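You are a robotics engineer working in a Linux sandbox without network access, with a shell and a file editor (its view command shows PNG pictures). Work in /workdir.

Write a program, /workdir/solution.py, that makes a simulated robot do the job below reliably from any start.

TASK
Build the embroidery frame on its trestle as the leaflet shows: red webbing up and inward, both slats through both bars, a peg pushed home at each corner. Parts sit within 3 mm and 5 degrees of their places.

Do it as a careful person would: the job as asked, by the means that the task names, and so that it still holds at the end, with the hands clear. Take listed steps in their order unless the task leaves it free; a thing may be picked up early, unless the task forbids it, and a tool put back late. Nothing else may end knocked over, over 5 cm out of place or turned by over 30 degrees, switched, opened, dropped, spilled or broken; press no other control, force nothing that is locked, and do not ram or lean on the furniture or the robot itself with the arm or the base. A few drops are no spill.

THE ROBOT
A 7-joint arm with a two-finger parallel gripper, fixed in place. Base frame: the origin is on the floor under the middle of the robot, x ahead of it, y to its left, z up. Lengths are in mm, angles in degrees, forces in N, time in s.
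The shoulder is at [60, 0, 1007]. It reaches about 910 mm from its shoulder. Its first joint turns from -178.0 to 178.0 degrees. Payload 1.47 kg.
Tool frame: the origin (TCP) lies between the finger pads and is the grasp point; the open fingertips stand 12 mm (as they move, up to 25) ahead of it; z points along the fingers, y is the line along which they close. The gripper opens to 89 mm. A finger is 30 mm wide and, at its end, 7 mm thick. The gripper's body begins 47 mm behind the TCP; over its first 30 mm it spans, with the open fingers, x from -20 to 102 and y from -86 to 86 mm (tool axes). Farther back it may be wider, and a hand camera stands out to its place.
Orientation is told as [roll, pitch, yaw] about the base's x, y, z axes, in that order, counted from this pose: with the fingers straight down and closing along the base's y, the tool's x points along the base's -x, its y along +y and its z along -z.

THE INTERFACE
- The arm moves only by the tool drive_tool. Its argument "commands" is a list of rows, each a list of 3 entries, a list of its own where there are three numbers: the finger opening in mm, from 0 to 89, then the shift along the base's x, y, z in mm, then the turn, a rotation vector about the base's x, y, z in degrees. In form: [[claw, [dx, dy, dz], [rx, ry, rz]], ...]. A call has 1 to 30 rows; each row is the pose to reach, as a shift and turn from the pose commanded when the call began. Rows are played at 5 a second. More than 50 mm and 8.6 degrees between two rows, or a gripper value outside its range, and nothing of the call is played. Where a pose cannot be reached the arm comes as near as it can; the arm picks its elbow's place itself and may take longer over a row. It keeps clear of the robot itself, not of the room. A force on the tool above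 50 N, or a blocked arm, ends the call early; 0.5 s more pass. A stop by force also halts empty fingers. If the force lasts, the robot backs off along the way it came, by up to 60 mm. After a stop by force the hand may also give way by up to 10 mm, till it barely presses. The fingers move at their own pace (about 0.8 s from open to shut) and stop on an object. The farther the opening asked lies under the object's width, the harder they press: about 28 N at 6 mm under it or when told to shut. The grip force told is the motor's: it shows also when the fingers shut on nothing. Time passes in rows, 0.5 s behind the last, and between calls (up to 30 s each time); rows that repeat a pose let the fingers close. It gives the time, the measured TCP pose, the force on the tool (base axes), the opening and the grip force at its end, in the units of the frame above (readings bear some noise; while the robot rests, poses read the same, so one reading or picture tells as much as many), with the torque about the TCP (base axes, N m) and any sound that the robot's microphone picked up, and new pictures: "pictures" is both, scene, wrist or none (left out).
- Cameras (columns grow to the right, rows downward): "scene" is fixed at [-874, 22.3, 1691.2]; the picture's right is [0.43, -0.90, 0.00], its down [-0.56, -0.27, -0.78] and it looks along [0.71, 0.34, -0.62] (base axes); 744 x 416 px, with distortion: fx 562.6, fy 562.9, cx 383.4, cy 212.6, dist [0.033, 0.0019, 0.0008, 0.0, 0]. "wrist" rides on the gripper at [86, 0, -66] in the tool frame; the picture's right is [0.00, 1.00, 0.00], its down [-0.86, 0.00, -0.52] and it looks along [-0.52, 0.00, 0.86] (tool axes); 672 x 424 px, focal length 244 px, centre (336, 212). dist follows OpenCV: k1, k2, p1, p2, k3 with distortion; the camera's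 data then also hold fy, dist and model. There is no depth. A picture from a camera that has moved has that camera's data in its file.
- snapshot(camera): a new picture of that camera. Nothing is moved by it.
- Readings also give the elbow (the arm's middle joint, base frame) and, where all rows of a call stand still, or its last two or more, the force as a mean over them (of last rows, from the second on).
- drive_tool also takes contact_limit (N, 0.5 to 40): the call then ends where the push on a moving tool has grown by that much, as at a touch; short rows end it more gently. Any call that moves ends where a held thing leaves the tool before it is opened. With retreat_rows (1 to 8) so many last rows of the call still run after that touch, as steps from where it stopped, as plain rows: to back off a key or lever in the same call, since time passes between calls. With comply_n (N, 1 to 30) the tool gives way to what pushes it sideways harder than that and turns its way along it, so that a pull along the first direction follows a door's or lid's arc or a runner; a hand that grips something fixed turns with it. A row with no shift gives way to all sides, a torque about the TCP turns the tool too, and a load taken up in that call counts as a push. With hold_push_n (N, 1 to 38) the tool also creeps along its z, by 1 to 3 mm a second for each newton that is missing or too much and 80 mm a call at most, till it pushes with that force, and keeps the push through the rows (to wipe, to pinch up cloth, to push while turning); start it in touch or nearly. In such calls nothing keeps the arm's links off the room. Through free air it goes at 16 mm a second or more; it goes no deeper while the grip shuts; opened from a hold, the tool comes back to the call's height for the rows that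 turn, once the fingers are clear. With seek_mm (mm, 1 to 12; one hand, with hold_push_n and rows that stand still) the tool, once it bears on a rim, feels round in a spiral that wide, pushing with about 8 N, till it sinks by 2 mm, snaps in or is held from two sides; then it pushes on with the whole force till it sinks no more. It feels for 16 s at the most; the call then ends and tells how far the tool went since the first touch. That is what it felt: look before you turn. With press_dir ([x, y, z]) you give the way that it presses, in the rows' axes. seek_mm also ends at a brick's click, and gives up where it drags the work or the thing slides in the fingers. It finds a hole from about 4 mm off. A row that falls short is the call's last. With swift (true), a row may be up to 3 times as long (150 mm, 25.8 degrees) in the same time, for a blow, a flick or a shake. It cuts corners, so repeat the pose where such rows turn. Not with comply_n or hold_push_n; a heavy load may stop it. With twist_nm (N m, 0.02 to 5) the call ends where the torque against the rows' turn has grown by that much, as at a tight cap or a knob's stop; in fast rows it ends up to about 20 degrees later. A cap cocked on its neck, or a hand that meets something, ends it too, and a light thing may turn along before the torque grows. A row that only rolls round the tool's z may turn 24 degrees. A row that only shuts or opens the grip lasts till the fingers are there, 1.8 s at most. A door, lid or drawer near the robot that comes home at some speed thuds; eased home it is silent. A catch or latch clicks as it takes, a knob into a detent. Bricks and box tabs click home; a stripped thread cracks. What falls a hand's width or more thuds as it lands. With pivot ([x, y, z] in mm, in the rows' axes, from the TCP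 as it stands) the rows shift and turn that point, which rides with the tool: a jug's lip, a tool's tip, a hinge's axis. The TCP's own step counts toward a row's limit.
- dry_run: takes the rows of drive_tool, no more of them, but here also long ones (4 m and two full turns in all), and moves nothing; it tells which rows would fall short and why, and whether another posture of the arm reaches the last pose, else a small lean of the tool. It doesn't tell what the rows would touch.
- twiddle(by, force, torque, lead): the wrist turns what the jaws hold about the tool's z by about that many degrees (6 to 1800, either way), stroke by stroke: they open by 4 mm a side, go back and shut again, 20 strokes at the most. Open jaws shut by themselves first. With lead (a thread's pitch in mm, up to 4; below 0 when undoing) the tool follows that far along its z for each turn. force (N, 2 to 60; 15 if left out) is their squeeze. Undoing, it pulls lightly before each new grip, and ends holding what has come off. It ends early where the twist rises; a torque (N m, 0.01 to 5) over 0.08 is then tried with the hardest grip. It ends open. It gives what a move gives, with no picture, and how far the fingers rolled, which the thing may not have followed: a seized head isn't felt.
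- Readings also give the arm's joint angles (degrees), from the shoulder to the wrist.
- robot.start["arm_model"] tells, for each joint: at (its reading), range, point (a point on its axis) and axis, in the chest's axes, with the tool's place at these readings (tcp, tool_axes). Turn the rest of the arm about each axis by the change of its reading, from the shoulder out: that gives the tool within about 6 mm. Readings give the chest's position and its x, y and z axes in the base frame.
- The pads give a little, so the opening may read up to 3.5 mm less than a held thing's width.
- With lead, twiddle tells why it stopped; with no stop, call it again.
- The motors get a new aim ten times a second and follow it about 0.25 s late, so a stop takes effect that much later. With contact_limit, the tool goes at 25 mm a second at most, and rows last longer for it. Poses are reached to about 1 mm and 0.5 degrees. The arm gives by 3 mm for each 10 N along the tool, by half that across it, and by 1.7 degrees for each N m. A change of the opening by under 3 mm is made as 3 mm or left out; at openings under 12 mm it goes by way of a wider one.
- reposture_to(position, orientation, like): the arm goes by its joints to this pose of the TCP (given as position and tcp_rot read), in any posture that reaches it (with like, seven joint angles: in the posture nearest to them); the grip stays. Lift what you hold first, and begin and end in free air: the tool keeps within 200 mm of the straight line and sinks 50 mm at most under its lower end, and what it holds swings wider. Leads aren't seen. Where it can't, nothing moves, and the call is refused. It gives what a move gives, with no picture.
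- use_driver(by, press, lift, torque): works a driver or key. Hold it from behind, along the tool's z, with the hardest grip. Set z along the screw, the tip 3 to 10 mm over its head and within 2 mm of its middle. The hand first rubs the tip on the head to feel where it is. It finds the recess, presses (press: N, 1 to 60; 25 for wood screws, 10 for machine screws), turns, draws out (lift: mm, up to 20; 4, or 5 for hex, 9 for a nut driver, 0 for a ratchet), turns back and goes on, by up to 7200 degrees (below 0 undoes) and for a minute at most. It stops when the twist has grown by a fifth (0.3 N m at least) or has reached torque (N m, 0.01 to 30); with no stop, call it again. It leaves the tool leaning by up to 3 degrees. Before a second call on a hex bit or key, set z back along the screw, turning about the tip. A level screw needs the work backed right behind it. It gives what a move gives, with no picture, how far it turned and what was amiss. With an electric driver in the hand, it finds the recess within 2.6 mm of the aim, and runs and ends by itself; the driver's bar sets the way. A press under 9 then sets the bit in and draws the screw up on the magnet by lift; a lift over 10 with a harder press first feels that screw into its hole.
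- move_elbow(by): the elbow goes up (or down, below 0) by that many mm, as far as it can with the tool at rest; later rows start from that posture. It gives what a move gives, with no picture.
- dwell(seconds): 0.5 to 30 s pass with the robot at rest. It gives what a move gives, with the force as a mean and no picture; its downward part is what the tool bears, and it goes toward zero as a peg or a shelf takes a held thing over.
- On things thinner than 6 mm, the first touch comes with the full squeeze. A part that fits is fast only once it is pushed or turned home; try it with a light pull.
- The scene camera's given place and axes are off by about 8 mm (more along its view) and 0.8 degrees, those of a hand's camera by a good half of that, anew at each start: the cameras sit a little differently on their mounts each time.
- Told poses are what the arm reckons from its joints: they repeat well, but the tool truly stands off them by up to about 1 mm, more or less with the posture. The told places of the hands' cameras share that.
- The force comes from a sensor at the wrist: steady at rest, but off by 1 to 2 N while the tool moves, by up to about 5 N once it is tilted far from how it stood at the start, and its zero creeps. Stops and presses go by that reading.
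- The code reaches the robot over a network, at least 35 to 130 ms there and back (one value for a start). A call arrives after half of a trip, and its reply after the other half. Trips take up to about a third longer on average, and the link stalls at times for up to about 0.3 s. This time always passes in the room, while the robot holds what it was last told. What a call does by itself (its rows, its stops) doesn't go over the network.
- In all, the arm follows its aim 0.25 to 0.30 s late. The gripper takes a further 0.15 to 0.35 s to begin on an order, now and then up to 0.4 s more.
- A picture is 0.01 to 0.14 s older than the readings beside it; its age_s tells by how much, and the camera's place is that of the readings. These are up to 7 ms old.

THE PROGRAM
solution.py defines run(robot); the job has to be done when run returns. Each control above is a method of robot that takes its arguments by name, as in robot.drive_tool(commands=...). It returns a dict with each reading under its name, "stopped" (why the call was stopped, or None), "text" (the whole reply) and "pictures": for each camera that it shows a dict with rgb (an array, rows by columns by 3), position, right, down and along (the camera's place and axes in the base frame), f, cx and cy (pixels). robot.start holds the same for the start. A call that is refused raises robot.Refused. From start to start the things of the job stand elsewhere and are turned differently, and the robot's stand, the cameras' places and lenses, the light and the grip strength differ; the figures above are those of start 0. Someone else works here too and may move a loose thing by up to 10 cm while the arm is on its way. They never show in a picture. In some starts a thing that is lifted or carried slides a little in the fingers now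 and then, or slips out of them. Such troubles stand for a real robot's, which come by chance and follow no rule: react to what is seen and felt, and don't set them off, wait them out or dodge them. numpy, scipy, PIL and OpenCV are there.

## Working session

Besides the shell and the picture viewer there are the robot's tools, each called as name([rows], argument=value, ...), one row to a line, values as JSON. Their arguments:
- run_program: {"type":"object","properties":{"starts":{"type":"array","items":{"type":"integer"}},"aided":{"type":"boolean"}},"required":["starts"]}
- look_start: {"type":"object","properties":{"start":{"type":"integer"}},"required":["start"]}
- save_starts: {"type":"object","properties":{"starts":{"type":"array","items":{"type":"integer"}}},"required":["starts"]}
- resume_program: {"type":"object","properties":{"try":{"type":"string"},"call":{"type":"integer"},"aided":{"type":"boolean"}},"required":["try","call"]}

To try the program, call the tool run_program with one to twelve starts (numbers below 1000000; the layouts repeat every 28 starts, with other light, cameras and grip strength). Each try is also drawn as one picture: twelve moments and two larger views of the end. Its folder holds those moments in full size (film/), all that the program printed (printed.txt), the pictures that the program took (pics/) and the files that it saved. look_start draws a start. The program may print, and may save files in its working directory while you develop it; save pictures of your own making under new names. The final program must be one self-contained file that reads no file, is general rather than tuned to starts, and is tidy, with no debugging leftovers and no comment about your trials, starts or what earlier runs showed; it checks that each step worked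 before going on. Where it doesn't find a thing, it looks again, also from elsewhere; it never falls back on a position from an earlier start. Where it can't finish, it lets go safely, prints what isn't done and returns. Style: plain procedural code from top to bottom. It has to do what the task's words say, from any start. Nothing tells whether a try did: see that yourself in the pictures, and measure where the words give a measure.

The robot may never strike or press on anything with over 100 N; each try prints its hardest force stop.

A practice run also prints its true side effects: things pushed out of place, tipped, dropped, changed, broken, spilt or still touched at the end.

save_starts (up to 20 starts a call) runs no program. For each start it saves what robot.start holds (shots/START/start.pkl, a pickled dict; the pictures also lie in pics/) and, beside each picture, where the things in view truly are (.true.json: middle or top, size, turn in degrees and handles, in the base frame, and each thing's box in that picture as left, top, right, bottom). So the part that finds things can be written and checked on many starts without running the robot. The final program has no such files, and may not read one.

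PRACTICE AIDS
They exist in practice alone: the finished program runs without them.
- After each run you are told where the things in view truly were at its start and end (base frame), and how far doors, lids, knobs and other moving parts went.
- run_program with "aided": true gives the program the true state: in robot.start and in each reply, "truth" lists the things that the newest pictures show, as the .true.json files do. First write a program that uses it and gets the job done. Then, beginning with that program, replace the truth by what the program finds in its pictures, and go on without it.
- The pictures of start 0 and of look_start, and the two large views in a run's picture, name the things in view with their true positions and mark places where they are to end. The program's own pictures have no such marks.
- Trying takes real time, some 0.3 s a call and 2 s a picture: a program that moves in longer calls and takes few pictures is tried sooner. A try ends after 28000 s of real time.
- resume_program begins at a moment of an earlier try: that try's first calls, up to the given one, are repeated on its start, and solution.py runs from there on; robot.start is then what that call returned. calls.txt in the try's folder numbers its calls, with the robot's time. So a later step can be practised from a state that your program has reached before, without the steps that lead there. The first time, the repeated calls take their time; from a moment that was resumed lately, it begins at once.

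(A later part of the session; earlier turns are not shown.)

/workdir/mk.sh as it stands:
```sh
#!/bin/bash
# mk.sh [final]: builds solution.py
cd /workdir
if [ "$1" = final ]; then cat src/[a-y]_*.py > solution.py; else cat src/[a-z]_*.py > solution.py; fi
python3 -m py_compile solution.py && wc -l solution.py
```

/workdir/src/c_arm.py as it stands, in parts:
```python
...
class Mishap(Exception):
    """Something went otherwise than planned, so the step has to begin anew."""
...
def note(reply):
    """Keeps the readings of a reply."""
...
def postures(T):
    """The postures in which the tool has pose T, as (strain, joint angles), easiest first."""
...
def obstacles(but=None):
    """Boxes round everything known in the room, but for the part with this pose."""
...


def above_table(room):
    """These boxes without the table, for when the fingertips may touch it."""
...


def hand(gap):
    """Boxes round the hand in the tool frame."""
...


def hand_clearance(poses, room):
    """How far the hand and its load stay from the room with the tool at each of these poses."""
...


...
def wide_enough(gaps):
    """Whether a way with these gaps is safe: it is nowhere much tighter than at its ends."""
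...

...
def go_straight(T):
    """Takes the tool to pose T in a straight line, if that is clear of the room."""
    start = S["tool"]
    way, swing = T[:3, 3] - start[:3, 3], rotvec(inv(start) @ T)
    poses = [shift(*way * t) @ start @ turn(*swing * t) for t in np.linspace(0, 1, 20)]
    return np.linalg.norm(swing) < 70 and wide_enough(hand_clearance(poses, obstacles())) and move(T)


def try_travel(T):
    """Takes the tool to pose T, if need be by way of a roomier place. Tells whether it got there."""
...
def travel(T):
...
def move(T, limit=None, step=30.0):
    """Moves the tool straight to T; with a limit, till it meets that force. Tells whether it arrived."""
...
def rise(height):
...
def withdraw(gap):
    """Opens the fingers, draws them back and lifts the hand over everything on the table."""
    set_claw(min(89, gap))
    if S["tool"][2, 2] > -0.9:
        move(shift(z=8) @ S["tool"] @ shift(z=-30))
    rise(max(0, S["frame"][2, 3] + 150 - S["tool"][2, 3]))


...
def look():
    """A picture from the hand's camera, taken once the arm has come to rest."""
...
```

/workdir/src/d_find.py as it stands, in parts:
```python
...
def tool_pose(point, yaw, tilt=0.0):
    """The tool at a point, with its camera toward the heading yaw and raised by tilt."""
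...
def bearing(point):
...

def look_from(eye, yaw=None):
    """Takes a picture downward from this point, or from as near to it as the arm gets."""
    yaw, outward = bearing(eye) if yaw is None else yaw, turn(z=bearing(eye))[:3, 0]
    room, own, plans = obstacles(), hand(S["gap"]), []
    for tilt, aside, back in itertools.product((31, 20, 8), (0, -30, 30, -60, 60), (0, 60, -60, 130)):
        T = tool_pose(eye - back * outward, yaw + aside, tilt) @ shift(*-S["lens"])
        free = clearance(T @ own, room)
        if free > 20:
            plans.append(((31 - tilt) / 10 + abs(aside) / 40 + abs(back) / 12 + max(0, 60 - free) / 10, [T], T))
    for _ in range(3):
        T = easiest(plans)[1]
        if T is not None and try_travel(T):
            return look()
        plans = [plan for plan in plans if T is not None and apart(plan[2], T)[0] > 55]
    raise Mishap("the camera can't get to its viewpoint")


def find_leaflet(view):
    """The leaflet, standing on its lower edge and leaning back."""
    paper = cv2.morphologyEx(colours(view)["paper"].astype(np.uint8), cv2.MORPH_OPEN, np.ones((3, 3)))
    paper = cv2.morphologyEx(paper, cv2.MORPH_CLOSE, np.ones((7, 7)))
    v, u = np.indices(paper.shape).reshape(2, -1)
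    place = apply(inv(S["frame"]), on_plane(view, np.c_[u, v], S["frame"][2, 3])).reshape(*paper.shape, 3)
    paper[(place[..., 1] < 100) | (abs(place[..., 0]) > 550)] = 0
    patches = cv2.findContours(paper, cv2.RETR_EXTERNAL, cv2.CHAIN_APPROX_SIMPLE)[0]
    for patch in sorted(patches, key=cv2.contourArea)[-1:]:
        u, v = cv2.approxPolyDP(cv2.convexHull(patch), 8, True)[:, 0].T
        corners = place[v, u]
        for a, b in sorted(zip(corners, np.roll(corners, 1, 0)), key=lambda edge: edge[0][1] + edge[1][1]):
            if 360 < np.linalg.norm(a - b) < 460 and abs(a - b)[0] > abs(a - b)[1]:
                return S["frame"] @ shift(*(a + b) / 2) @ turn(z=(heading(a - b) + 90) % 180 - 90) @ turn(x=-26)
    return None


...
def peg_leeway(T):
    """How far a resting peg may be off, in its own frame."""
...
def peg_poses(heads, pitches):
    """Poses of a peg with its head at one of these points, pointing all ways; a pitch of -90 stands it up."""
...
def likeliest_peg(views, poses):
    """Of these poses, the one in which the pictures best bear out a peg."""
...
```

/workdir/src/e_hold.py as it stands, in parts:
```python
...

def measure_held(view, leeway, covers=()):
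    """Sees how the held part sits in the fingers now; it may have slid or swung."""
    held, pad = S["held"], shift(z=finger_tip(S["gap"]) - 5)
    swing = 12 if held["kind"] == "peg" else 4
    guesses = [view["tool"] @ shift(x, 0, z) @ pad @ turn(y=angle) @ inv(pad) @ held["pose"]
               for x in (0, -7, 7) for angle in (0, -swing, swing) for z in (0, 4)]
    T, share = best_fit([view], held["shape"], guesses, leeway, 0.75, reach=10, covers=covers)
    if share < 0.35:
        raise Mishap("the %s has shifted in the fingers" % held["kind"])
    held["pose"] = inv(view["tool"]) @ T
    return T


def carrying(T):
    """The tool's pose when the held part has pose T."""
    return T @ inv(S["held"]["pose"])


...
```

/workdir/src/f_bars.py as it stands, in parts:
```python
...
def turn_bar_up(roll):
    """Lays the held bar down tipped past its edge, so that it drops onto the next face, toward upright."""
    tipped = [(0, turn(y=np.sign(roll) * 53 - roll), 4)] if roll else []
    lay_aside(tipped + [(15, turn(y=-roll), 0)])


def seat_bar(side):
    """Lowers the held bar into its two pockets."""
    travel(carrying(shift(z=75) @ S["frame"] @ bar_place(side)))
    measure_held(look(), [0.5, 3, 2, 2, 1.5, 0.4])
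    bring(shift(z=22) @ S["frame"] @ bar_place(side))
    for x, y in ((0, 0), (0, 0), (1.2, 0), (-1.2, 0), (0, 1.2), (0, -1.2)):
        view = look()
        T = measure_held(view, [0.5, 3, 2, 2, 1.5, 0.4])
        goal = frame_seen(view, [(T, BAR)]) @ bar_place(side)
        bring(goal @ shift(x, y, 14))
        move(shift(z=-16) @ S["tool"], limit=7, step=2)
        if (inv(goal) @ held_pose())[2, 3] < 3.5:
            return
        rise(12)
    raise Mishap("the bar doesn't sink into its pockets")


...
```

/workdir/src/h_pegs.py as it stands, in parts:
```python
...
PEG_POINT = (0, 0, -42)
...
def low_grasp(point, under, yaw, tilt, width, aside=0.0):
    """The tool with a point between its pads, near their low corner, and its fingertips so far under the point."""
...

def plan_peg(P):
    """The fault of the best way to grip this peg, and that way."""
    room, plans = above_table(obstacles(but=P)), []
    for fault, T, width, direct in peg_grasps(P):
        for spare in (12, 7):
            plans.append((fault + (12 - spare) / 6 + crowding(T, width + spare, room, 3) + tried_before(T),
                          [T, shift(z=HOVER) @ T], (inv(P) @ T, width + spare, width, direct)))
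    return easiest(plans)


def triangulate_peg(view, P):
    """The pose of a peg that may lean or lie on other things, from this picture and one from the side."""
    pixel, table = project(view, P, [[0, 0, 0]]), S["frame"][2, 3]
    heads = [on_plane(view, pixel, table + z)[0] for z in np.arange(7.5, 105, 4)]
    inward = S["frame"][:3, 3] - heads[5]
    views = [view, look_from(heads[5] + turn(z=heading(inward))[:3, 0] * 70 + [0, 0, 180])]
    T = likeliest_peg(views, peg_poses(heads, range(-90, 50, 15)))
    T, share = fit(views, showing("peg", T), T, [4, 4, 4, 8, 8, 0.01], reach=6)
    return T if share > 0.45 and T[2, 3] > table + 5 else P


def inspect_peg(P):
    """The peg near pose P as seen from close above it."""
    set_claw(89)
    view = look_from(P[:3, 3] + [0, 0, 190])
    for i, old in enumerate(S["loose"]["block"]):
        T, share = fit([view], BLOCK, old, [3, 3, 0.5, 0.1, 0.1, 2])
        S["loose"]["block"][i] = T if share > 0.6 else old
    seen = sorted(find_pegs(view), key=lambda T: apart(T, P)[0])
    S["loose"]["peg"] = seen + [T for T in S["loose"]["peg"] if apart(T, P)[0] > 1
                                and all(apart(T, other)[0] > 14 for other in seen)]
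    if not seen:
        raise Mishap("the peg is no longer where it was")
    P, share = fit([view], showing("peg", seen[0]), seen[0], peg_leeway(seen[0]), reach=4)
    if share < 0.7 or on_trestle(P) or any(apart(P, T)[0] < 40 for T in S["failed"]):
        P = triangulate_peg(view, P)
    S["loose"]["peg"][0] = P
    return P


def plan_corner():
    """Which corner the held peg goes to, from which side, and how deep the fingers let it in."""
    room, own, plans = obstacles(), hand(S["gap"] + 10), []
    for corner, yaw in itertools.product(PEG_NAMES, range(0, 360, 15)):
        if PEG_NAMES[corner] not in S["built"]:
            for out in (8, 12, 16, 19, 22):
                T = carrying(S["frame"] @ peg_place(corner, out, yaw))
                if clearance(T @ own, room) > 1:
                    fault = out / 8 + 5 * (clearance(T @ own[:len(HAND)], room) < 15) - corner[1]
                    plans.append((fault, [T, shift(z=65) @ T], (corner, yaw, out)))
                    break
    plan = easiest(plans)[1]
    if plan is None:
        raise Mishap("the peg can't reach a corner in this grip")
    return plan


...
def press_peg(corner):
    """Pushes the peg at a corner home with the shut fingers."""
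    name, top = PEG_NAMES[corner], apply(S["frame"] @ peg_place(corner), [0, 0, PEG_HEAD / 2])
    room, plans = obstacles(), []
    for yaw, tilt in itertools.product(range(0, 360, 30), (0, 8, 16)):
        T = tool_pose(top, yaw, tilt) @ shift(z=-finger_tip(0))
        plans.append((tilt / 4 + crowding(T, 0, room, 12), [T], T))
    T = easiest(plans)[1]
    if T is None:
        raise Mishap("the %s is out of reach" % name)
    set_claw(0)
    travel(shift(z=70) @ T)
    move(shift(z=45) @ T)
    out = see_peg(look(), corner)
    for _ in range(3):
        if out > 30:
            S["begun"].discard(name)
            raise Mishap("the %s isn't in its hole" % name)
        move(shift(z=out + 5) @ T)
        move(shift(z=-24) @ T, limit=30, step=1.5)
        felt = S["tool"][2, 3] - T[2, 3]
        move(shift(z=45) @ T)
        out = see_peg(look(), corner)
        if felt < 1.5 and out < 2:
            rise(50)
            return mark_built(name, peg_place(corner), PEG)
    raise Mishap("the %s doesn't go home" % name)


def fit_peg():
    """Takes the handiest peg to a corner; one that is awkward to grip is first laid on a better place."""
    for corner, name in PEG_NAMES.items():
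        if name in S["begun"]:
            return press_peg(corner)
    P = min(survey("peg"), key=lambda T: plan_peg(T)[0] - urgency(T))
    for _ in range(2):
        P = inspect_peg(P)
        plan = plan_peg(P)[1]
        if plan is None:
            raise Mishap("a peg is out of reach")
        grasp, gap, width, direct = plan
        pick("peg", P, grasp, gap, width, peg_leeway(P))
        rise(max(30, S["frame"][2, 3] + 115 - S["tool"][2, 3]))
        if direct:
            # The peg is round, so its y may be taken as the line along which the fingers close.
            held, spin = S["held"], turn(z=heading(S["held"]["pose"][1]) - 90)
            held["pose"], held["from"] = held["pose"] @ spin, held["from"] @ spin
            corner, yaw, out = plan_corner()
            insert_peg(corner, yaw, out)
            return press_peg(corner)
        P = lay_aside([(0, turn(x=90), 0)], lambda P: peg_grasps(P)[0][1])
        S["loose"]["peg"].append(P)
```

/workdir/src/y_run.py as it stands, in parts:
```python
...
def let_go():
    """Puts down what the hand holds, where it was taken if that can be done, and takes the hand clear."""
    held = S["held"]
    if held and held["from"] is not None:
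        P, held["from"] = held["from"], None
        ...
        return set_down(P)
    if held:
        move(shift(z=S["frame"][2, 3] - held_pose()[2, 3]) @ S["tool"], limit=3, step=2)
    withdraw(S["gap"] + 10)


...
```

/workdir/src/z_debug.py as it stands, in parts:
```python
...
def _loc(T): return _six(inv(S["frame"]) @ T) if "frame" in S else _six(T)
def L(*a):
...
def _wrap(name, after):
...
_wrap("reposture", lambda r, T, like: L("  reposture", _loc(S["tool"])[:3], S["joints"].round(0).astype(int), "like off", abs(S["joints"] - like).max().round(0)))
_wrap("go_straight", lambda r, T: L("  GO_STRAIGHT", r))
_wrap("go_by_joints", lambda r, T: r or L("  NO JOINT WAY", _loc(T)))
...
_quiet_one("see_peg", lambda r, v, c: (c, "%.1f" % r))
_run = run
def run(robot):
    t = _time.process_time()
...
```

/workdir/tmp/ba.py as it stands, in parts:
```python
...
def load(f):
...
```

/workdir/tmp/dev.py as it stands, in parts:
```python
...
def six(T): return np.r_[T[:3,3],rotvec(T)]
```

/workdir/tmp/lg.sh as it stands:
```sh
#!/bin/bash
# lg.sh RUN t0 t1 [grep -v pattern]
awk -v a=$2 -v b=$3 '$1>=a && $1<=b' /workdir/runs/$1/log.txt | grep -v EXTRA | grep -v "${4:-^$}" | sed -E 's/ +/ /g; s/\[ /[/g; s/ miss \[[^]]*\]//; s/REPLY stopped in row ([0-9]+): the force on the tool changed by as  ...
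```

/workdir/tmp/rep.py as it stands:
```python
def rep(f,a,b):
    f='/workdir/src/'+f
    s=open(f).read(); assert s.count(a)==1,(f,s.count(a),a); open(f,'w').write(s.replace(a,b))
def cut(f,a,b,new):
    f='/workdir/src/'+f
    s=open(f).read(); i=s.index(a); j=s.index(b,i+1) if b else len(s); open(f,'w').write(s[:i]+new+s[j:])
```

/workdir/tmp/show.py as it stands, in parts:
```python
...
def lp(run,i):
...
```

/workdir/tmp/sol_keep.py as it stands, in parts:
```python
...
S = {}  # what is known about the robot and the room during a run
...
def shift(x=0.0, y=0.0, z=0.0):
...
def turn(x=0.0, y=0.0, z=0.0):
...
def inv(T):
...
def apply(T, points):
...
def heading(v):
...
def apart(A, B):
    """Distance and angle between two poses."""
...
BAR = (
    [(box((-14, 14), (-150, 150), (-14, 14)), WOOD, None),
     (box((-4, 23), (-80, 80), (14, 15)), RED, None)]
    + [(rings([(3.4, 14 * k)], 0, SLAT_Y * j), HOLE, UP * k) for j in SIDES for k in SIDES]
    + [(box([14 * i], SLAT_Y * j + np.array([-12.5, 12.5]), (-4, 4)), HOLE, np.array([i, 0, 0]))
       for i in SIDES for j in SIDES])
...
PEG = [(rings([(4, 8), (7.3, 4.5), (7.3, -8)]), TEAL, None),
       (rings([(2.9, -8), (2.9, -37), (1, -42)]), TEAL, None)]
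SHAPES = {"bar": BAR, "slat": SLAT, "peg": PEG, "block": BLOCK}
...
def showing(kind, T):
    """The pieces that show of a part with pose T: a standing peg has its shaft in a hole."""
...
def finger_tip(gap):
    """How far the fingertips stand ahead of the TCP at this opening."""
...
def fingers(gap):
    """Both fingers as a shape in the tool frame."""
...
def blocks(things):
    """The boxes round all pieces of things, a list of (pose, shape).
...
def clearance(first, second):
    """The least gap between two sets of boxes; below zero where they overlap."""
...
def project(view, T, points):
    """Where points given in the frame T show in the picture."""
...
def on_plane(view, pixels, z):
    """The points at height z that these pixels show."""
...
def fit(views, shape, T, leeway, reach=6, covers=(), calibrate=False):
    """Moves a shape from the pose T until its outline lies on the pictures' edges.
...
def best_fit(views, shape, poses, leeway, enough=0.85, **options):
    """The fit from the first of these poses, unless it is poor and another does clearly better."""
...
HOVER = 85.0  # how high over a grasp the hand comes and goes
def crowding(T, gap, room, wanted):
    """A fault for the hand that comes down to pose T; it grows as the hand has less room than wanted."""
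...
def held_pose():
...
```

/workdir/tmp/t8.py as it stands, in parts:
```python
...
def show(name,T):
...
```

View /workdir/tmp/a.png

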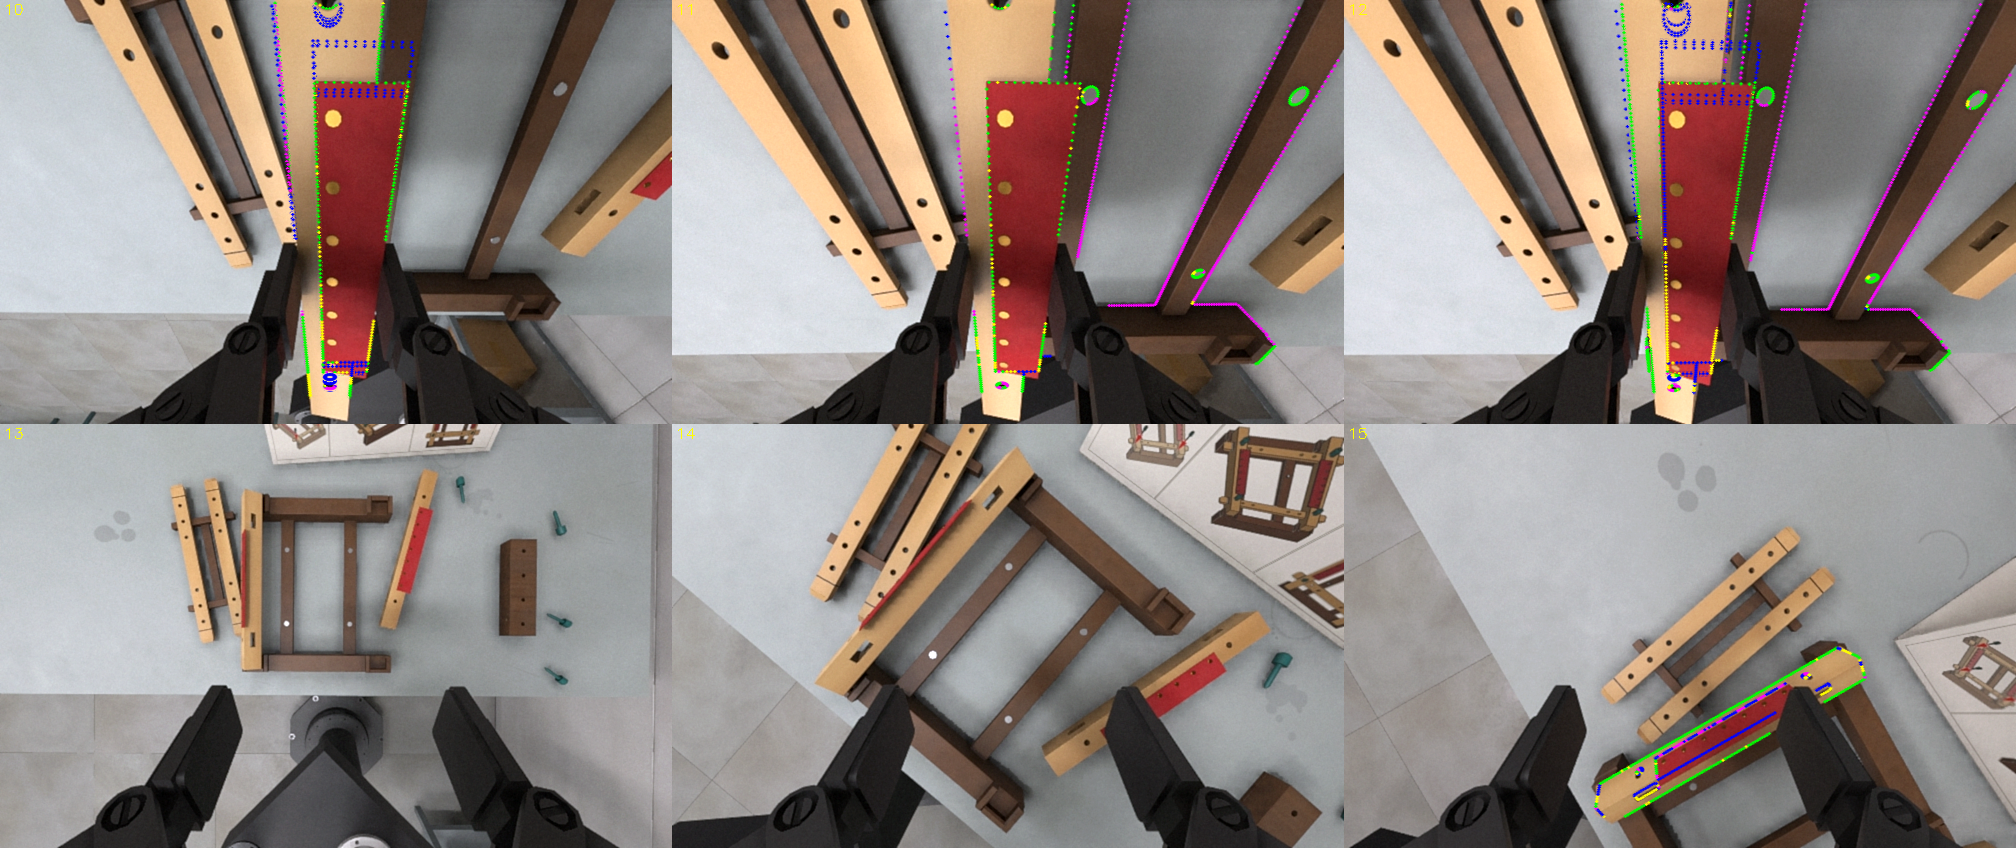

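```bash
cd /workdir && python3 - <<'EOF'
exec(open('/workdir/tmp/rep.py').read())
rep('f_bars.py','np.sign(roll) * 53 - roll), 4)]','np.sign(roll) * 53 - roll), 0)]')
rep('c_arm.py','''        move(shift(z=8) @ S["tool"] @ shift(z=-30))''','''        move(S["tool"] @ shift(z=-30), step=10)''')
cut('e_hold.py','def measure_held(','def carrying(','''def measure_held(view, leeway, covers=()):
    """Sees how the held part sits in the fingers now; it may have slid, swung or rolled."""
    held, pad = S["held"], shift(z=finger_tip(S["gap"]) - 8)
    swing = 12 if held["kind"] == "peg" else 4
    rolls = (0, -8, 8, -16, 16) if held["kind"] == "bar" else (0,)
    guesses = [view["tool"] @ shift(x, 0, z) @ pad @ turn(roll, angle) @ inv(pad) @ held["pose"]
               for x in (0, -7, 7) for angle in (0, -swing, swing) for z in (0, 4) for roll in rolls]
    T, share = best_fit([view], held["shape"], guesses, leeway, 0.8, reach=10, covers=covers)
    if share < 0.35:
        raise Mishap("the %s has shifted in the fingers" % held["kind"])
    held["pose"] = inv(view["tool"]) @ T
    return T


''')
EOF
cat > tmp/q.py <<'EOF'
__name__='x'
exec(open('/workdir/tmp/show.py').read())
import glob
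def one(run,i,lee):
    v=lp(run,i); P0=S['held']['pose'].copy()
    T,sh=fit([v],BAR,v['tool']@P0,lee,reach=10); a=(sh,six(inv(v['tool']@P0)@T))
    T=measure_held(v,lee); sh=fit([v],BAR,T,[.01]*6,reach=2)[1]
    print(run,i,'gap',v['gap'],'first %.2f'%a[0],a[1].round(1),'best %.2f'%sh,six(inv(v['tool']@P0)@T).round(1))
for lee in ([1,3,2,2,4,.4],):
    for i in (10,11,12): one('015_start15',i,lee)
    for run in ('015_start9','018_start13','018_start16','018_start17','018_start19'):
        for f in sorted(glob.glob(f'runs/{run}/v0[01]*.pkl')):
            i=int(f[-7:-4]); v=lp(run,i)
            if S['held'] and S['held']['kind']=='bar': one(run,i,lee)
EOF
python3 tmp/q.py
```

```text
015_start15 10 gap 36.3 first 0.79 [ 1.9 -0.  -2.9 -0.5 -4.9 -0.2] best 0.76 [ 1.2  0.  -2.9 -0.6 -1.1 -0.2]
015_start15 11 gap 36.3 first 0.84 [ 1.6 -0.  -0.2 -0.4 -5.9 -0.1] best 0.81 [ 0.8 -0.  -0.3 -0.4 -1.6 -0.1]
015_start15 12 gap 35.2 first 0.85 [  2.4  -0.2   0.6  -0.8 -10.   -0.1] best 0.94 [  3.5  -0.    1.4  -0.6 -15.3  -0.1]
015_start9 10 gap 36.9 first 0.85 [ 0.1 -0.2 -1.5 -0.6 -1.7  0.1] best 0.88 [ 0.2 -0.1 -1.4 -0.7 -2.6  0.1]
015_start9 11 gap 36.9 first 0.88 [ 0.2  0.4 -0.3  0.1 -0.9 -0.1] best 0.86 [ 0.3  0.5 -0.3 -0.  -1.6 -0.1]
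015_start9 16 gap 36.9 first 0.95 [ 0.3  0.6  0.   0.7  1.2 -0.2] best 0.94 [ 0.6  0.6  0.   0.7 -0.4 -0.2]
015_start9 17 gap 36.9 first 0.93 [ 0.  -0.  -0.2 -0.1 -0.1  0.1] best 0.94 [ 0.4 -0.1 -0.2 -0.  -2.   0.1]
018_start13 10 gap 36.8 first 0.85 [-0.3 -0.1 -0.8 -0.6  1.   0. ] best 0.86 [-0.2 -0.1 -0.7 -0.7 -0.1 -0. ]
018_start13 11 gap 36.8 first 0.85 [ 0.1 -0.1  0.2  0.   0.4  0. ] best 0.84 [ 0.2 -0.1  0.4 -0.2 -0.6 -0. ]
018_start13 16 gap 36.8 first 0.93 [ 0.4 -1.  -0.9  0.4  2.  -0.1] best 0.92 [ 0.4 -0.9 -0.5  0.8  1.5  0. ]
018_start13 17 gap 36.8 first 0.94 [-0.1  0.1  0.2  0.   0.4  0. ] best 0.93 [-0.1  0.1  0.6  0.5 -0.2  0.1]
018_start16 12 gap 36.8 first 0.96 [-0.3 -0.4 -0.3 -0.2  0.3 -0. ] best 1.00 [-0.2 -0.3 -0.3 -0.2 -0.2 -0. ]
018_start16 13 gap 36.8 first 1.00 [ 0.3 -0.   0.2  0.1 -0.2 -0. ] best 1.00 [ 0.3  0.   0.1  0.1 -0.7 -0.1]
018_start16 14 gap 36.8 first 0.99 [ 0.3  0.2  0.1  0.8 -0.9  0.1] best 0.99 [ 0.3  0.3  0.   0.8 -0.9  0.1]
018_start17 12 gap 36.9 first 0.99 [ 0.3  0.  -0.1 -0.3  0.2  0. ] best 1.00 [ 0.3  0.1 -0.1 -0.3 -0.2  0. ]
018_start17 13 gap 36.9 first 0.98 [-0.3 -0.2 -0.2  0.  -0.2 -0. ] best 1.00 [-0.3 -0.1 -0.3  0.  -0.5 -0. ]
018_start17 14 gap 36.9 first 0.98 [ 0.7  0.3  0.3  1.2 -0.9  0. ] best 0.98 [ 0.6  0.3  0.5  1.1 -0.3  0. ]
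018_start19 12 gap 36.8 first 1.00 [-0.5 -0.1 -0.7 -0.4  0.5  0. ] best 1.00 [-0.3 -0.2 -0.5 -0.5 -0.3  0. ]
018_start19 13 gap 36.8 first 1.00 [-0.1  0.   0.3  0.   0.3  0. ] best 1.00 [ 0.  -0.1  0.4  0.  -0.4 -0. ]
```

```bash
cd /workdir && sed -i "s/v=lp(run,i); P0=/v=lp(run,i); S['held']['shape']=BAR; P0=/" tmp/q.py && python3 tmp/q.py | head -5 && python3 - <<'EOF'
exec(open('/workdir/tmp/rep.py').read())
rep('f_bars.py','''    measure_held(look(), [0.5, 3, 2, 2, 1.5, 0.4])''','''    measure_held(look(), leeway)''')
rep('f_bars.py','''        T = measure_held(view, [0.5, 3, 2, 2, 1.5, 0.4])''','''        T = measure_held(view, leeway)''')
rep('f_bars.py','''    """Lowers the held bar into its two pockets."""
''','''    """Lowers the held bar into its two pockets."""
    leeway = [1, 3, 2, 2, 4, 0.4]
''')
rep('y_run.py','''    if held:
        move(shift(z=S["frame"][2, 3] - held_pose()[2, 3]) @ S["tool"], limit=3, step=2)
''','''    if S["claw"] == 0 and S["gap"] > 3:
        move(shift(z=S["frame"][2, 3] - S["tool"][2, 3]) @ S["tool"], limit=3, step=2)
''')
rep('c_arm.py','''    return np.linalg.norm(swing) < 70 and wide_enough(hand_clearance(poses, obstacles())) and move(T)
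''','''    return (np.linalg.norm(swing) < 70 and any(strain < 4 for strain, _ in postures(T))
            and wide_enough(hand_clearance(poses, obstacles())) and move(T, limit=10, step=5))
''')
cut('d_find.py','def look_from(','def find_leaflet(','''def look_from(eye, yaw=None):
    """Takes a picture downward from this point, or from as near to it as the arm gets."""
    yaw = bearing(eye) if yaw is None else yaw
    room, own, plans = obstacles(), hand(S["gap"]), []
    for tilt, aside, (out, left) in itertools.product(
            (31, 20, 8), (0, -30, 30, -60, 60), ((0, 0), (-60, 0), (60, 0), (-130, 0), (0, -90), (60, -170))):
        T = tool_pose(eye + apply(turn(z=bearing(eye)), [out, left, 0]), yaw + aside, tilt) @ shift(*-S["lens"])
        free = clearance(T @ own, room)
        fault = (31 - tilt) / 10 + abs(aside) / 40 + np.hypot(out, left) / 12 + max(0, 60 - free) / 10
        plans += [(fault, [T], T)] if free > 20 else []
    for _ in range(5):
        T = easiest(plans)[1]
        if T is None:
            break
        if try_travel(T):
            return look()
        plans = [plan for plan in plans if apart(plan[2], T)[0] > 55]
    raise Mishap("the camera can't get to its viewpoint")


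''')
cut('h_pegs.py','def triangulate_peg(','def inspect_peg(','''def triangulate_peg(view, P):
    """The pose of a peg that may lean or lie on other things, from this picture and one from the side."""
    pixel, table = project(view, P, [[0, 0, 0]]), S["frame"][2, 3]
    heads = [on_plane(view, pixel, table + z)[0] for z in np.arange(7.5, 105, 4)]
    inward = S["frame"][:3, 3] - heads[5]
    views = [view, look_from(heads[5] + turn(z=heading(inward))[:3, 0] * 70 + [0, 0, 180])]
    P, share = fit(views, showing("peg", P), P, peg_leeway(P), reach=4)
    if share < 0.75:
        poses = peg_poses(heads, range(-90, 50, 15))
        possible = (poses @ [*PEG_POINT, 1])[:, 2] > table - 4
        T = likeliest_peg(views, poses[possible])
        T, better = fit(views, showing("peg", T), T, [4, 4, 4, 8, 8, 0.01], reach=6)
        P = T if better > max(0.45, share) else P
    return P


''')
rep('h_pegs.py','''def plan_corner():''','''def drag_peg(P):
    """Draws a peg that is too hemmed in to be gripped along its length, under the shut fingertips."""
    room, plans = above_table(obstacles(but=P)), []
    back, top = heading(P[:3, 2]), P[:3, 3] + [0, 0, 7.3]
    for distance in (30, -30, 60, -60, 90, -90, 120, -120):
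        drag = shift(*turn(z=back)[:3, 0] * distance)
        swept = blocks([(P @ shift(z=along), PEG) for along in np.linspace(0, distance, 5)])
        if clearance(swept, room) > -2 and (inv(S["frame"]) @ drag @ P)[1, 3] > -150:
            then = abs(distance) / 40 + min(40, plan_peg(drag @ P, P)[0])
            for yaw, tilt, aside in itertools.product((back, back + 180), (0, 15, 30, -15), (0, -4, 4)):
                T = low_grasp(top, 0, yaw, tilt, 0) @ shift(y=aside)
                fault = abs(tilt) / 30 + sum(crowding(pose, 0, room, 2) for pose in (T, drag @ T))
                plans.append((then + fault, [T, drag @ T], (T, drag)))
    plan = easiest(plans)[1]
    if plan is None:
        raise Mishap("a peg is out of reach")
    T, drag = plan
    set_claw(0)
    travel(shift(z=HOVER) @ T)
    move(shift(z=8) @ T, limit=4, step=5)
    move(shift(z=-6) @ T, limit=3, step=1)
    rows = [[0, (drag[:3, 3] * t).tolist(), [0, 0, 0]] for t in np.linspace(0, 1, 30)]
    note(S["robot"].drive_tool(commands=rows, hold_push_n=5, press_dir=[0, 0, -1]))
    rise(100)
    S["loose"]["peg"] = [drag @ T if T is P else T for T in S["loose"]["peg"]]
    return drag @ P


def plan_corner():''')
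rep('h_pegs.py','''def plan_peg(P):
    """The fault of the best way to grip this peg, and that way."""
    room, plans = above_table(obstacles(but=P)), []''','''def plan_peg(P, now=None):
    """The fault of the best way to grip a peg at pose P, and that way; the peg may still lie elsewhere now."""
    room, plans = above_table(obstacles(but=P if now is None else now)), []''')
rep('h_pegs.py','''    for _ in range(2):
        P = inspect_peg(P)
        plan = plan_peg(P)[1]
        if plan is None:
            raise Mishap("a peg is out of reach")
''','''    for _ in range(3):
        P = inspect_peg(P)
        fault, plan = plan_peg(P)
        if fault > 25:
            P = drag_peg(P)
            continue
''')
rep('z_debug.py','''_wrap("go_straight"''','''_wrap("drag_peg", lambda r, P: L("DRAGGED", _loc(P), _loc(r)))
_wrap("go_straight"''')
EOF
./mk.sh; cat > tmp/q.py <<'EOF'
__name__='x'
exec(open('/workdir/tmp/show.py').read())
v=lp('019_start34',98)
P=S['loose']['peg'][0]; print(six(inv(S['frame'])@P)); S['failed']=[]
print(plan_peg(P)[0])
_e=easiest
def easiest(p):
    r=_e(p); print('easiest %.1f'%r[0],len(p)); return r
def set_claw(g): raise SystemExit
t=time.time()
try: drag_peg(P)
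except SystemExit: print(time.time()-t)
EOF
python3 tmp/q.py
```

```text
015_start15 10 gap 36.3 first 0.79 [ 1.9 -0.  -2.9 -0.5 -4.9 -0.2] best 0.89 [ 2.8 -0.  -2.8 -0.4 -8.9 -0.2]
015_start15 11 gap 36.3 first 0.84 [ 1.6 -0.  -0.2 -0.4 -5.9 -0.1] best 0.84 [ 1.6 -0.  -0.2 -0.4 -5.9 -0.1]
015_start15 12 gap 35.2 first 0.85 [  2.4  -0.2   0.6  -0.8 -10.   -0.1] best 0.84 [  2.4  -0.2   0.6  -0.8 -10.   -0.1]
015_start9 10 gap 36.9 first 0.85 [ 0.1 -0.2 -1.5 -0.6 -1.7  0.1] best 0.85 [ 0.1 -0.2 -1.5 -0.6 -1.7  0.1]
015_start9 11 gap 36.9 first 0.88 [ 0.2  0.4 -0.3  0.1 -0.9 -0.1] best 0.88 [ 0.2  0.4 -0.3  0.1 -0.9 -0.1]
1676 solution.py
[338.   119.78   7.59  89.89  -5.81  -5.78]
102.10636973124353
easiest 16.2 110
easiest 7.6 110
easiest 7.9 110
easiest 5.4 110
easiest 5.9 110
easiest 6.0 110
easiest 5.5 110
easiest 15.3 110
easiest 8.1 192
1.9057183265686035
```

```bash
cd /workdir && python3 - <<'EOF'
exec(open('/workdir/tmp/rep.py').read())
rep('e_hold.py','leeway, 0.8, reach=10, covers=covers)','leeway, 0.88, reach=10, covers=covers)')
rep('z_debug.py','''_run = run
''','''if _os.path.exists("/workdir/tmp/resume.txt"):
    def find_trestle():
        old = _pk.load(open("/workdir/runs/" + open("/workdir/tmp/resume.txt").read().strip(), "rb"))["S"]
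        S.update({k: old[k] for k in ("frame", "mount", "fixed", "loose", "begun", "found", "lens", "claw")})
        S["built"] = {n: (T, SHAPES[n.split()[-1]]) for n, (T, _) in old["built"].items()}
_run = run
''')
EOF
cat > tmp/rs.sh <<'EOF'
#!/bin/bash
# rs.sh RUN VIEW : prepares a resume at that view, prints the call
cd /workdir; printf "%s/v%03d.pkl" $1 $2 > tmp/resume.txt
python3 - <<PY
import pickle
c=pickle.load(open('runs/$1/v%03d.pkl'%$2,'rb'))['S']['clock']
print(min(((abs(float(l.split()[1])-c),l.strip()) for l in open('runs/$1/calls.txt') if l[0].isdigit())))
PY
EOF
chmod +x tmp/rs.sh; echo '{}' > tmp/drops.json; ./mk.sh; tmp/rs.sh 019_start34 96
```

```text
1681 solution.py
(0.0, '375 688.2 s drive_tool')
```

resume_program(try="019_start34", call=375, aided=true)

```text
start 34: the program ran to its end; ended at 961 s after 128 calls; force stops 0; side effects: none; picture: runs/020_start34/film.png
truly, at the start (base frame, mm): frame bar middle [584.0, 134.0, 755.0], turned -51.0 degrees; frame slat middle [257.0, 497.0, 755.0], turned 22.0 degrees; frame bar middle [654.0, 104.0, 755.0], turned -45.0 degrees; frame slat middle [281.0, 437.0, 755.0], turned 22.0 degrees; corner peg middle [671.0, -59.0, 747.0], turned -2.0 degrees; corner peg middle [612.0, -23.0, 747.0], turned 176.0 degrees; corner peg middle [848.0, 34.0, 747.0], turned -164.0 degrees; corner peg middle [755.0, 170.0, 747.0], turned -27.0 degrees; corner peg block middle [755.0, 87.0, 755.0], turned -48.0 degrees
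truly, at the end (base frame, mm): frame bar middle [525.0, 234.0, 789.0], turned 135.0 degrees; frame slat middle [380.0, 238.0, 787.0], turned -45.0 degrees; frame bar middle [376.0, 383.0, 789.0], turned -45.0 degrees; frame slat middle [521.0, 379.0, 787.0], turned 135.0 degrees; corner peg middle [443.0, 457.0, 793.0], turned -121.0 degrees; corner peg middle [302.0, 315.0, 793.0], turned 177.0 degrees; corner peg middle [458.0, 160.0, 793.0], turned -167.0 degrees; corner peg middle [598.0, 302.0, 793.0], turned -88.0 degrees; slat rest middle [269.0, 467.0, 746.0], turned -68.0 degrees; leaflet middle [729.0, 460.0, 873.0], turned -36.0 degrees; corner peg block middle [746.0, 71.0, 755.0], turned -52.0 degrees
Trying again: the fingers met something above the peg
The frame is built.
calls 129 looks 27 cpu 17 ['756']
```

```bash
cd /workdir && W=160 tmp/lg.sh 020_start34 688 880 "fit trestle\|claw\|out_of\|see_peg\|fit bar\|fit slat\|easiest\|reposture\|look" | head -70
```

```text
 691 find_parts ('block',) [[373, 60, 15, 0, 0, 177]]
 691 find_pegs () [[338, 120, 8, 90, -6, -6]]
 695 fit block [2] share 0.87 [372.72 59.62 14.69 0.09 0.13 176.5 ] moved [0. 0.25 0.1 0.01 0. -0.02]
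 695 find_pegs () [[338, 120, 8, 90, -6, -6]]
 695 fit peg [2] share 0.98 [338. 119.9 7.59 89.94 -5.85 -5.8 ] moved [0.01 -0.01 -0.01 0.04 0.03 0. ]
 704 move True limit 4 [333.17 113.97 51.4 ] [-0.01 0.05 -0.03] F [-0.3 -0.9 0.3] [0 48 13 88 15 19 -44]
 708 TOUCH row 14
 708 move False limit 3 [333.53 114.18 40.3 ] [0.34 0.26 2.87] F [-0.6 -1. 0.7] [0 49 14 88 15 18 -45]
 716 move False [340.48 173.57 125.1 ] [-0.92 0.64 -3.5 ] F [-0.4 -0.9 -0.6] [6 52 9 68 12 34 -35]
 716 DRAGGED [338. 119.9 7.59 89.94 -5.85 -5.8 ] [345.75 179.4 7.59 89.94 -5.85 -5.8 ]
 720 fit block [3] share 0.88 [376.5 59.81 14.74 0.08 0.13 173.9 ] moved [-3.76 -0.42 0.05 -0. -0. -2.61]
 720 find_pegs () [[353, 145, 8, 90, -5, -5]]
 720 fit peg [3] share 0.90 [352.95 144.71 7.61 89.85 -5.21 -5.19] moved [0.01 0. 0. -0.02 0.04 -0. ]
 729 move True limit 4 [347.69 138.21 51.41] [-0.53 -0.45 -0.05] F [-0.2 -1.3 0.4] [2 53 12 78 13 24 -43]
 732 TOUCH row 10
 732 move False limit 3 [348.82 139.06 45.81] [0.6 0.39 8.35] F [-0.1 -1.2 0.9] [2 54 12 78 13 23 -43]
 740 move False [351.92 167.76 141.81] [-1.34 -0.35 -3.9 ] F [-0.4 -1. 0. ] [4 51 10 66 11 37 -37]
 740 DRAGGED [352.95 144.71 7.61 89.85 -5.21 -5.19] [356.41 174.51 7.61 89.85 -5.21 -5.19]
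 744 fit block [4] share 0.70 [377.02 59.41 14.67 0.08 0.13 173.35] moved [-0.56 0.34 -0.06 0. 0. -0.55]
 744 find_pegs () [[353, 145, 8, 90, -5, -5]]
 744 fit peg [4] share 0.85 [353.06 144.91 7.61 89.78 -5.35 -5.33] moved [0.02 -0. -0.01 -0.05 0.05 0. ]
 751 fit peg [5] share 1.00 [353.31 144.51 7.62 89.88 -5.2 -5.18] moved [0.3 0.01 0.37 0.09 0.19 0. ]
 754 move True limit 4 [356.05 168.89 61.51] [-0.05 0.19 -0.03] F [-0.1 -1.2 0.2] [13 66 -5 48 17 49 144]
 755 fit peg [6] share 0.88 [353.34 144.34 7.62 89.87 -5.35 -5.33] moved [0.06 0. 0.17 -0. -0.18 -0. ]
 756 TOUCH row 4
 756 move False limit 4 [356.12 168.82 58.51] [-0.1 0.3 29.97] F [0.3 -1. 1.4] [13 67 -5 47 17 50 144]
 756 MISHAP the fingers met something above the peg
 759 move True [356.3 168.04 149.51] [0.21 -0.64 -0.6 ] F [0. -0.8 0.4] [13 61 -6 42 16 60 146]
 767 CHECK doubted []
 770 find_parts ('block',) [[381, 89, 15, 0, 0, 173]]
 770 find_pegs () [[353, 145, 8, 90, -5, -5]]
 775 fit block [9] share 0.95 [380.74 89.44 14.56 0.05 0.14 173.22] moved [0.1 -0.3 -0.02 0. 0.01 0.04]
 775 find_pegs () [[353, 145, 8, 90, -5, -5]]
 775 fit peg [9] share 0.90 [352.99 144.65 7.6 89.87 -5.06 -5.04] moved [0.01 -0. 0.01 -0.02 0.05 0. ]
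 777 fit peg [9, 10] share 0.95 [352.93 144.65 7.56 89.93 -5.14 -5.11] moved [-0.06 -0.04 0. 0.07 -0.09 -0. ]
 777 triangulated [352.99 144.65 7.6 89.87 -5.06 -5.04] [352.93 144.65 7.56 89.93 -5.14 -5.11]
 786 move True limit 4 [348.39 138.49 51.01] [0.2 -0.1 -0.39] F [0.3 -1.1 0.5] [1 54 12 78 14 24 -43]
 788 TOUCH row 10
 788 move False limit 3 [348.61 138.71 46.01] [0.41 0.11 8.61] F [-0.4 -1.2 1.1] [1 54 12 78 14 24 -43]
 797 move False [334.78 19.07 124.6 ] [0.14 -2.69 -4. ] F [-0.3 -1.5 0.3] [-15 29 22 108 18 21 -51]
 797 DRAGGED [352.93 144.65 7.56 89.93 -5.14 -5.11] [339.29 25.43 7.55 89.93 -5.14 -5.11]
 802 fit block [11] share 0.60 [383.05 87.42 14.54 0.04 0.15 173.2 ] moved [-2.53 1.73 -0.02 0. 0. -0.03]
 802 find_pegs () [[353, 144, 8, 90, -6, -5]]
 802 fit peg [11] share 1.00 [353.18 144.29 7.61 90.06 -5.52 -5.46] moved [0. -0. -0. 0.07 0.02 0. ]
 806 fit peg [11, 12] share 1.00 [353.13 144.56 7.44 89.73 -5.48 -5.46] moved [-0.08 -0.17 -0.26 -0.33 0.02 -0. ]
 806 triangulated [353.18 144.29 7.61 90.06 -5.52 -5.46] [353.13 144.56 7.44 89.73 -5.48 -5.46]
 816 move True limit 4 [348.39 137.64 51.31] [0.04 -0.9 0.02] F [0.1 -1.3 0.4] [1 53 13 78 12 23 -42]
 820 TOUCH row 15
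 820 move False limit 3 [348.04 138.28 41.51] [-0.32 -0.26 4.22] F [-0.6 -1.4 0.9] [1 55 13 78 12 23 -42]
 828 move False [333.79 19.35 125.1 ] [-0.21 -2.05 -3.3 ] F [0.1 -1.1 0.1] [-17 29 24 109 16 20 -50]
 828 DRAGGED [353.13 144.56 7.44 89.73 -5.48 -5.46] [338.58 25.45 7.44 89.73 -5.48 -5.46]
 834 fit block [13] share 0.61 [383.14 86.88 14.55 0.04 0.15 173.16] moved [-2.69 2.26 -0.01 0.01 0.01 -0.06]
 834 find_pegs () [[354, 151, 8, 90, -5, -5]]
 834 fit peg [13] share 1.00 [354.28 151.23 7.62 90.35 -4.94 -4.89] moved [-0.01 0. 0.01 0.18 -0.02 0. ]
 837 fit peg [13, 14] share 1.00 [354.17 151.3 7.43 89.7 -4.72 -4.73] moved [-0.12 -0.19 -0.06 -0.66 0.24 -0. ]
 837 triangulated [354.28 151.23 7.62 90.35 -4.94 -4.89] [354.17 151.3 7.43 89.7 -4.72 -4.73]
 846 move True limit 4 [348.54 145. 51.61] [-0.95 -0.21 0.33] F [-0.3 -1.3 0.4] [2 55 12 76 14 25 -43]
 849 TOUCH row 14
 849 move False limit 3 [349.81 144.86 41.61] [0.32 -0.35 4.33] F [-0.2 -1.5 1. ] [2 56 12 75 13 24 -43]
 857 move False [352.28 174.76 136.51] [-1.7 -0.28 -5.1 ] F [0.1 -1.3 0. ] [5 53 9 63 11 38 -37]
 857 DRAGGED [354.17 151.3 7.43 89.7 -4.72 -4.73] [357.31 181.14 7.43 89.7 -4.72 -4.73]
 862 find_parts ('block',) [[377, 42, 15, 0, 0, 173]]
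 862 find_pegs () [[359, 181, 8, 90, -6, -6]]
 866 fit block [16] share 1.00 [377.11 41.34 14.58 0.06 0.09 173.19] moved [-0.02 0.59 -0.05 0. 0. -0.06]
 866 find_pegs () [[359, 180, 8, 90, -6, -6]]
 866 fit peg [16] share 1.00 [359.25 180.33 7.6 89.88 -5.69 -5.66] moved [0.01 -0.01 0. 0. 0.04 -0. ]
 868 fit peg [16, 17] share 1.00 [359.34 180.43 7.68 90.3 -5.67 -5.6 ] moved [0.08 0.08 -0.11 0.42 0.06 0. ]
 868 triangulated [359.25 180.33 7.6 89.88 -5.69 -5.66] [359.34 180.43 7.68 90.3 -5.67 -5.6 ]
 872 fit peg [18] share 1.00 [358.82 180.57 7.67 90.2 -5.75 -5.69] moved [-0.54 -0.01 -0.08 -0.1 -0.12 -0. ]
 875 move True limit 4 [358.74 177.09 62.21] [0.41 0.23 0.08] F [0.2 -1.1 0.1] [-4 61 23 69 1 22 -36]
```

```bash
cd /workdir && python3 - <<'EOF'
exec(open('/workdir/tmp/rep.py').read())
cut('h_pegs.py','def drag_peg(','def plan_corner(','''def rake_peg(P):
    """Pushes a peg that is too hemmed in to be gripped along its length, with the shut fingers."""
    room, plans = above_table(obstacles(but=P)), []
    for (way, rear), distance in itertools.product(((1, -42), (-1, 8)), (40, 70, 100, 130)):
        toward = heading(way * P[:3, 2])
        forward = turn(z=toward)[:3, 0]
        goal = shift(*forward * distance) @ P
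        swept = blocks([(shift(*forward * along) @ P, PEG) for along in np.linspace(0, distance, 5)])
        if clearance(swept, room) < -3 or (inv(S["frame"]) @ goal)[1, 3] < -150:
            continue
        then = distance / 40 + min(40, plan_peg(goal, P)[0])
        for (yaw, tilt), aside in itertools.product(((180, 0), (180, 15), (180, 30), (0, 0), (0, -15)), range(-9, 10, 3)):
            start = low_grasp(apply(P, [0, 0, rear]) - 22 * forward, 5.5, toward + yaw, tilt, 0) @ shift(y=aside)
            poses = [shift(*forward * along) @ start for along in np.linspace(0, distance + abs(rear) + 5, 4)]
            fault = then + abs(tilt) / 30 + abs(aside) / 6 + max(crowding(T, 0, room, 2) for T in poses)
            plans.append((fault, [start, poses[-1]], (start, poses[-1], goal)))
    plan = easiest(plans)[1]
    if plan is None:
        raise Mishap("a peg is out of reach")
    start, end, goal = plan
    set_claw(0)
    travel(shift(z=HOVER) @ start)
    move(start, limit=4, step=3)
    if apart(S["tool"], start)[0] > 3.5:
        raise Mishap("the fingers met something beside the peg")
    move(end, limit=5, step=5)
    withdraw(0)
    S["loose"]["peg"] = [goal if T is P else T for T in S["loose"]["peg"]]
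    return goal


''')
rep('h_pegs.py','P = drag_peg(P)','P = rake_peg(P)')
rep('z_debug.py','"drag_peg"','"rake_peg"')
EOF
./mk.sh
```

```text
1684 solution.py
```

resume_program(try="019_start34", call=375, aided=true)

```text
start 34: the program ran to its end; ended at 1194 s after 267 calls; force stops 0; side effects: none; picture: runs/021_start34/film.png
truly, at the start (base frame, mm): frame bar middle [584.0, 134.0, 755.0], turned -51.0 degrees; frame slat middle [257.0, 497.0, 755.0], turned 22.0 degrees; frame bar middle [654.0, 104.0, 755.0], turned -45.0 degrees; frame slat middle [281.0, 437.0, 755.0], turned 22.0 degrees; corner peg middle [671.0, -59.0, 747.0], turned -2.0 degrees; corner peg middle [612.0, -23.0, 747.0], turned 176.0 degrees; corner peg middle [848.0, 34.0, 747.0], turned -164.0 degrees; corner peg middle [755.0, 170.0, 747.0], turned -27.0 degrees; corner peg block middle [755.0, 87.0, 755.0], turned -48.0 degrees
truly, at the end (base frame, mm): frame bar middle [525.0, 234.0, 789.0], turned 135.0 degrees; frame slat middle [379.0, 238.0, 787.0], turned -45.0 degrees; frame bar middle [376.0, 383.0, 789.0], turned -45.0 degrees; frame slat middle [521.0, 379.0, 787.0], turned 135.0 degrees; corner peg middle [443.0, 456.0, 793.0], turned -121.0 degrees; corner peg middle [387.0, 434.0, 747.0], turned -74.0 degrees; corner peg middle [458.0, 160.0, 793.0], turned -167.0 degrees; corner peg middle [598.0, 302.0, 793.0], turned -88.0 degrees; slat rest middle [269.0, 467.0, 746.0], turned -68.0 degrees; leaflet middle [729.0, 460.0, 873.0], turned -36.0 degrees
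Trying again: the peg has slipped out of the fingers
Trying again: the fingers met something beside the peg
Trying again: the fingers met something beside the peg
Trying again: the fingers met something beside the peg
Trying again: the fingers met something beside the peg
Trying again: the fingers met something beside the peg
Trying again: the fingers met something beside the peg
Trying again: the fingers met something beside the peg
Trying again: the fingers met something beside the peg
Trying again: the fingers met something beside the peg
Trying again: the fingers met something beside the peg
Trying again: the fingers met something beside the peg
Not seen in place: near left peg.
calls 268 looks 67 cpu 42 ['806', '839', '873', '906', '938', '970', '1001', '1033', '1065', '1095', '1127', '1192']
```

```bash
cd /workdir && W=160 tmp/lg.sh 021_start34 688 760 "fit trestle\|claw\|out_of\|see_peg\|fit bar\|fit slat\|easiest\|reposture\|look" | head -30
```

```text
 691 find_parts ('block',) [[373, 60, 15, 0, 0, 177]]
 691 find_pegs () [[338, 120, 8, 90, -6, -6]]
 695 fit block [2] share 0.87 [372.91 59.67 14.69 0.09 0.12 176.51] moved [0.04 -0.03 0.09 0.01 0. -0.04]
 695 find_pegs () [[338, 120, 8, 90, -6, -6]]
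 695 fit peg [2] share 0.92 [338.24 119.96 7.6 89.76 -5.7 -5.68] moved [0.01 -0. 0. -0.06 0.03 -0. ]
 708 move True limit 4 [343.34 180.5 30.21] [0.43 0.02 -0.36] F [-0.3 -0.9 0.1] [7 63 9 64 13 27 -39]
 710 TOUCH row 8
 710 move False limit 5 [338.71 142.25 31.1 ] [18.13 137.35 0.55] F [0.1 -1.2 0.2] [3 55 12 79 14 20 -43]
 712 move True [336.5 127.47 56.5 ] [-0.35 0.4 0.27] F [-0.2 -1.2 0.1] [1 50 13 84 15 21 -43]
 714 move True [336.19 127.19 150.1 ] [-0.28 -0.28 -0. ] F [0.1 -1.3 0.2] [2 40 11 83 13 31 -39]
 714 DRAGGED [338.24 119.96 7.6 89.76 -5.7 -5.68] [321.85 -9. 7.59 89.76 -5.7 -5.68]
 719 fit block [3] share 1.00 [373.19 59.25 14.65 0.09 0.12 176.42] moved [-0.3 0.4 -0.04 0. -0. -0.09]
 719 find_pegs () [[335, 96, 8, 90, -6, -6]]
 719 fit peg [3] share 1.00 [335.06 96.4 7.62 89.97 -6.09 -6.04] moved [0. 0. -0.01 0.04 0.01 0. ]
 732 move True limit 4 [337.59 156.82 30.5 ] [0.34 -0.46 -0.25] F [-0.3 -1. 0.8] [5 57 10 75 15 22 -41]
 740 move True limit 5 [313.07 -17.75 31.09] [-0.41 0.37 0.35] F [0.1 -0.8 0.1] [-21 36 29 119 22 4 -60]
 742 move True [311.22 -32.88 55.99] [0.09 -0.17 -0.75] F [0. -0.8 0.3] [-25 31 31 122 23 7 -60]
 744 move True [311.19 -33.31 150.29] [-0. -0.42 0.2 ] F [-0.1 -1.1 0.2] [-26 18 31 121 23 20 -55]
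 744 DRAGGED [335.06 96.4 7.62 89.97 -6.09 -6.04] [317.61 -32.43 7.61 89.97 -6.09 -6.04]
 748 fit block [4] share 0.90 [372.86 59.55 14.64 0.09 0.12 176.43] moved [0.35 -0.28 -0.01 0. 0. 0.01]
 748 find_pegs () [[338, 56, 8, 90, -6, -6]]
 748 fit peg [4] share 1.00 [337.72 56.43 7.6 90.06 -6.12 -6.07] moved [0.01 -0. 0. 0.09 0.04 0. ]
 753 fit peg [5] share 0.96 [337.69 56.01 7.58 90.01 -6.24 -6.18] moved [0.02 -0.02 0.42 -0.04 -0.14 0. ]
 755 move True limit 4 [330.95 74.58 55.7 ] [0.35 0.42 0.13] F [0.2 -0.7 0.7] [0 58 18 60 -17 65 -109]
 756 fit peg [6] share 0.94 [337.83 56.19 7.56 89.99 -6.25 -6.2 ] moved [0.12 -0.02 -0.19 -0.02 -0.02 0. ]
 759 move True limit 4 [331.24 74.16 22.9 ] [0.48 -0.19 0.35] F [0. -0.7 0.4] [1 60 18 61 -18 62 -108]
```

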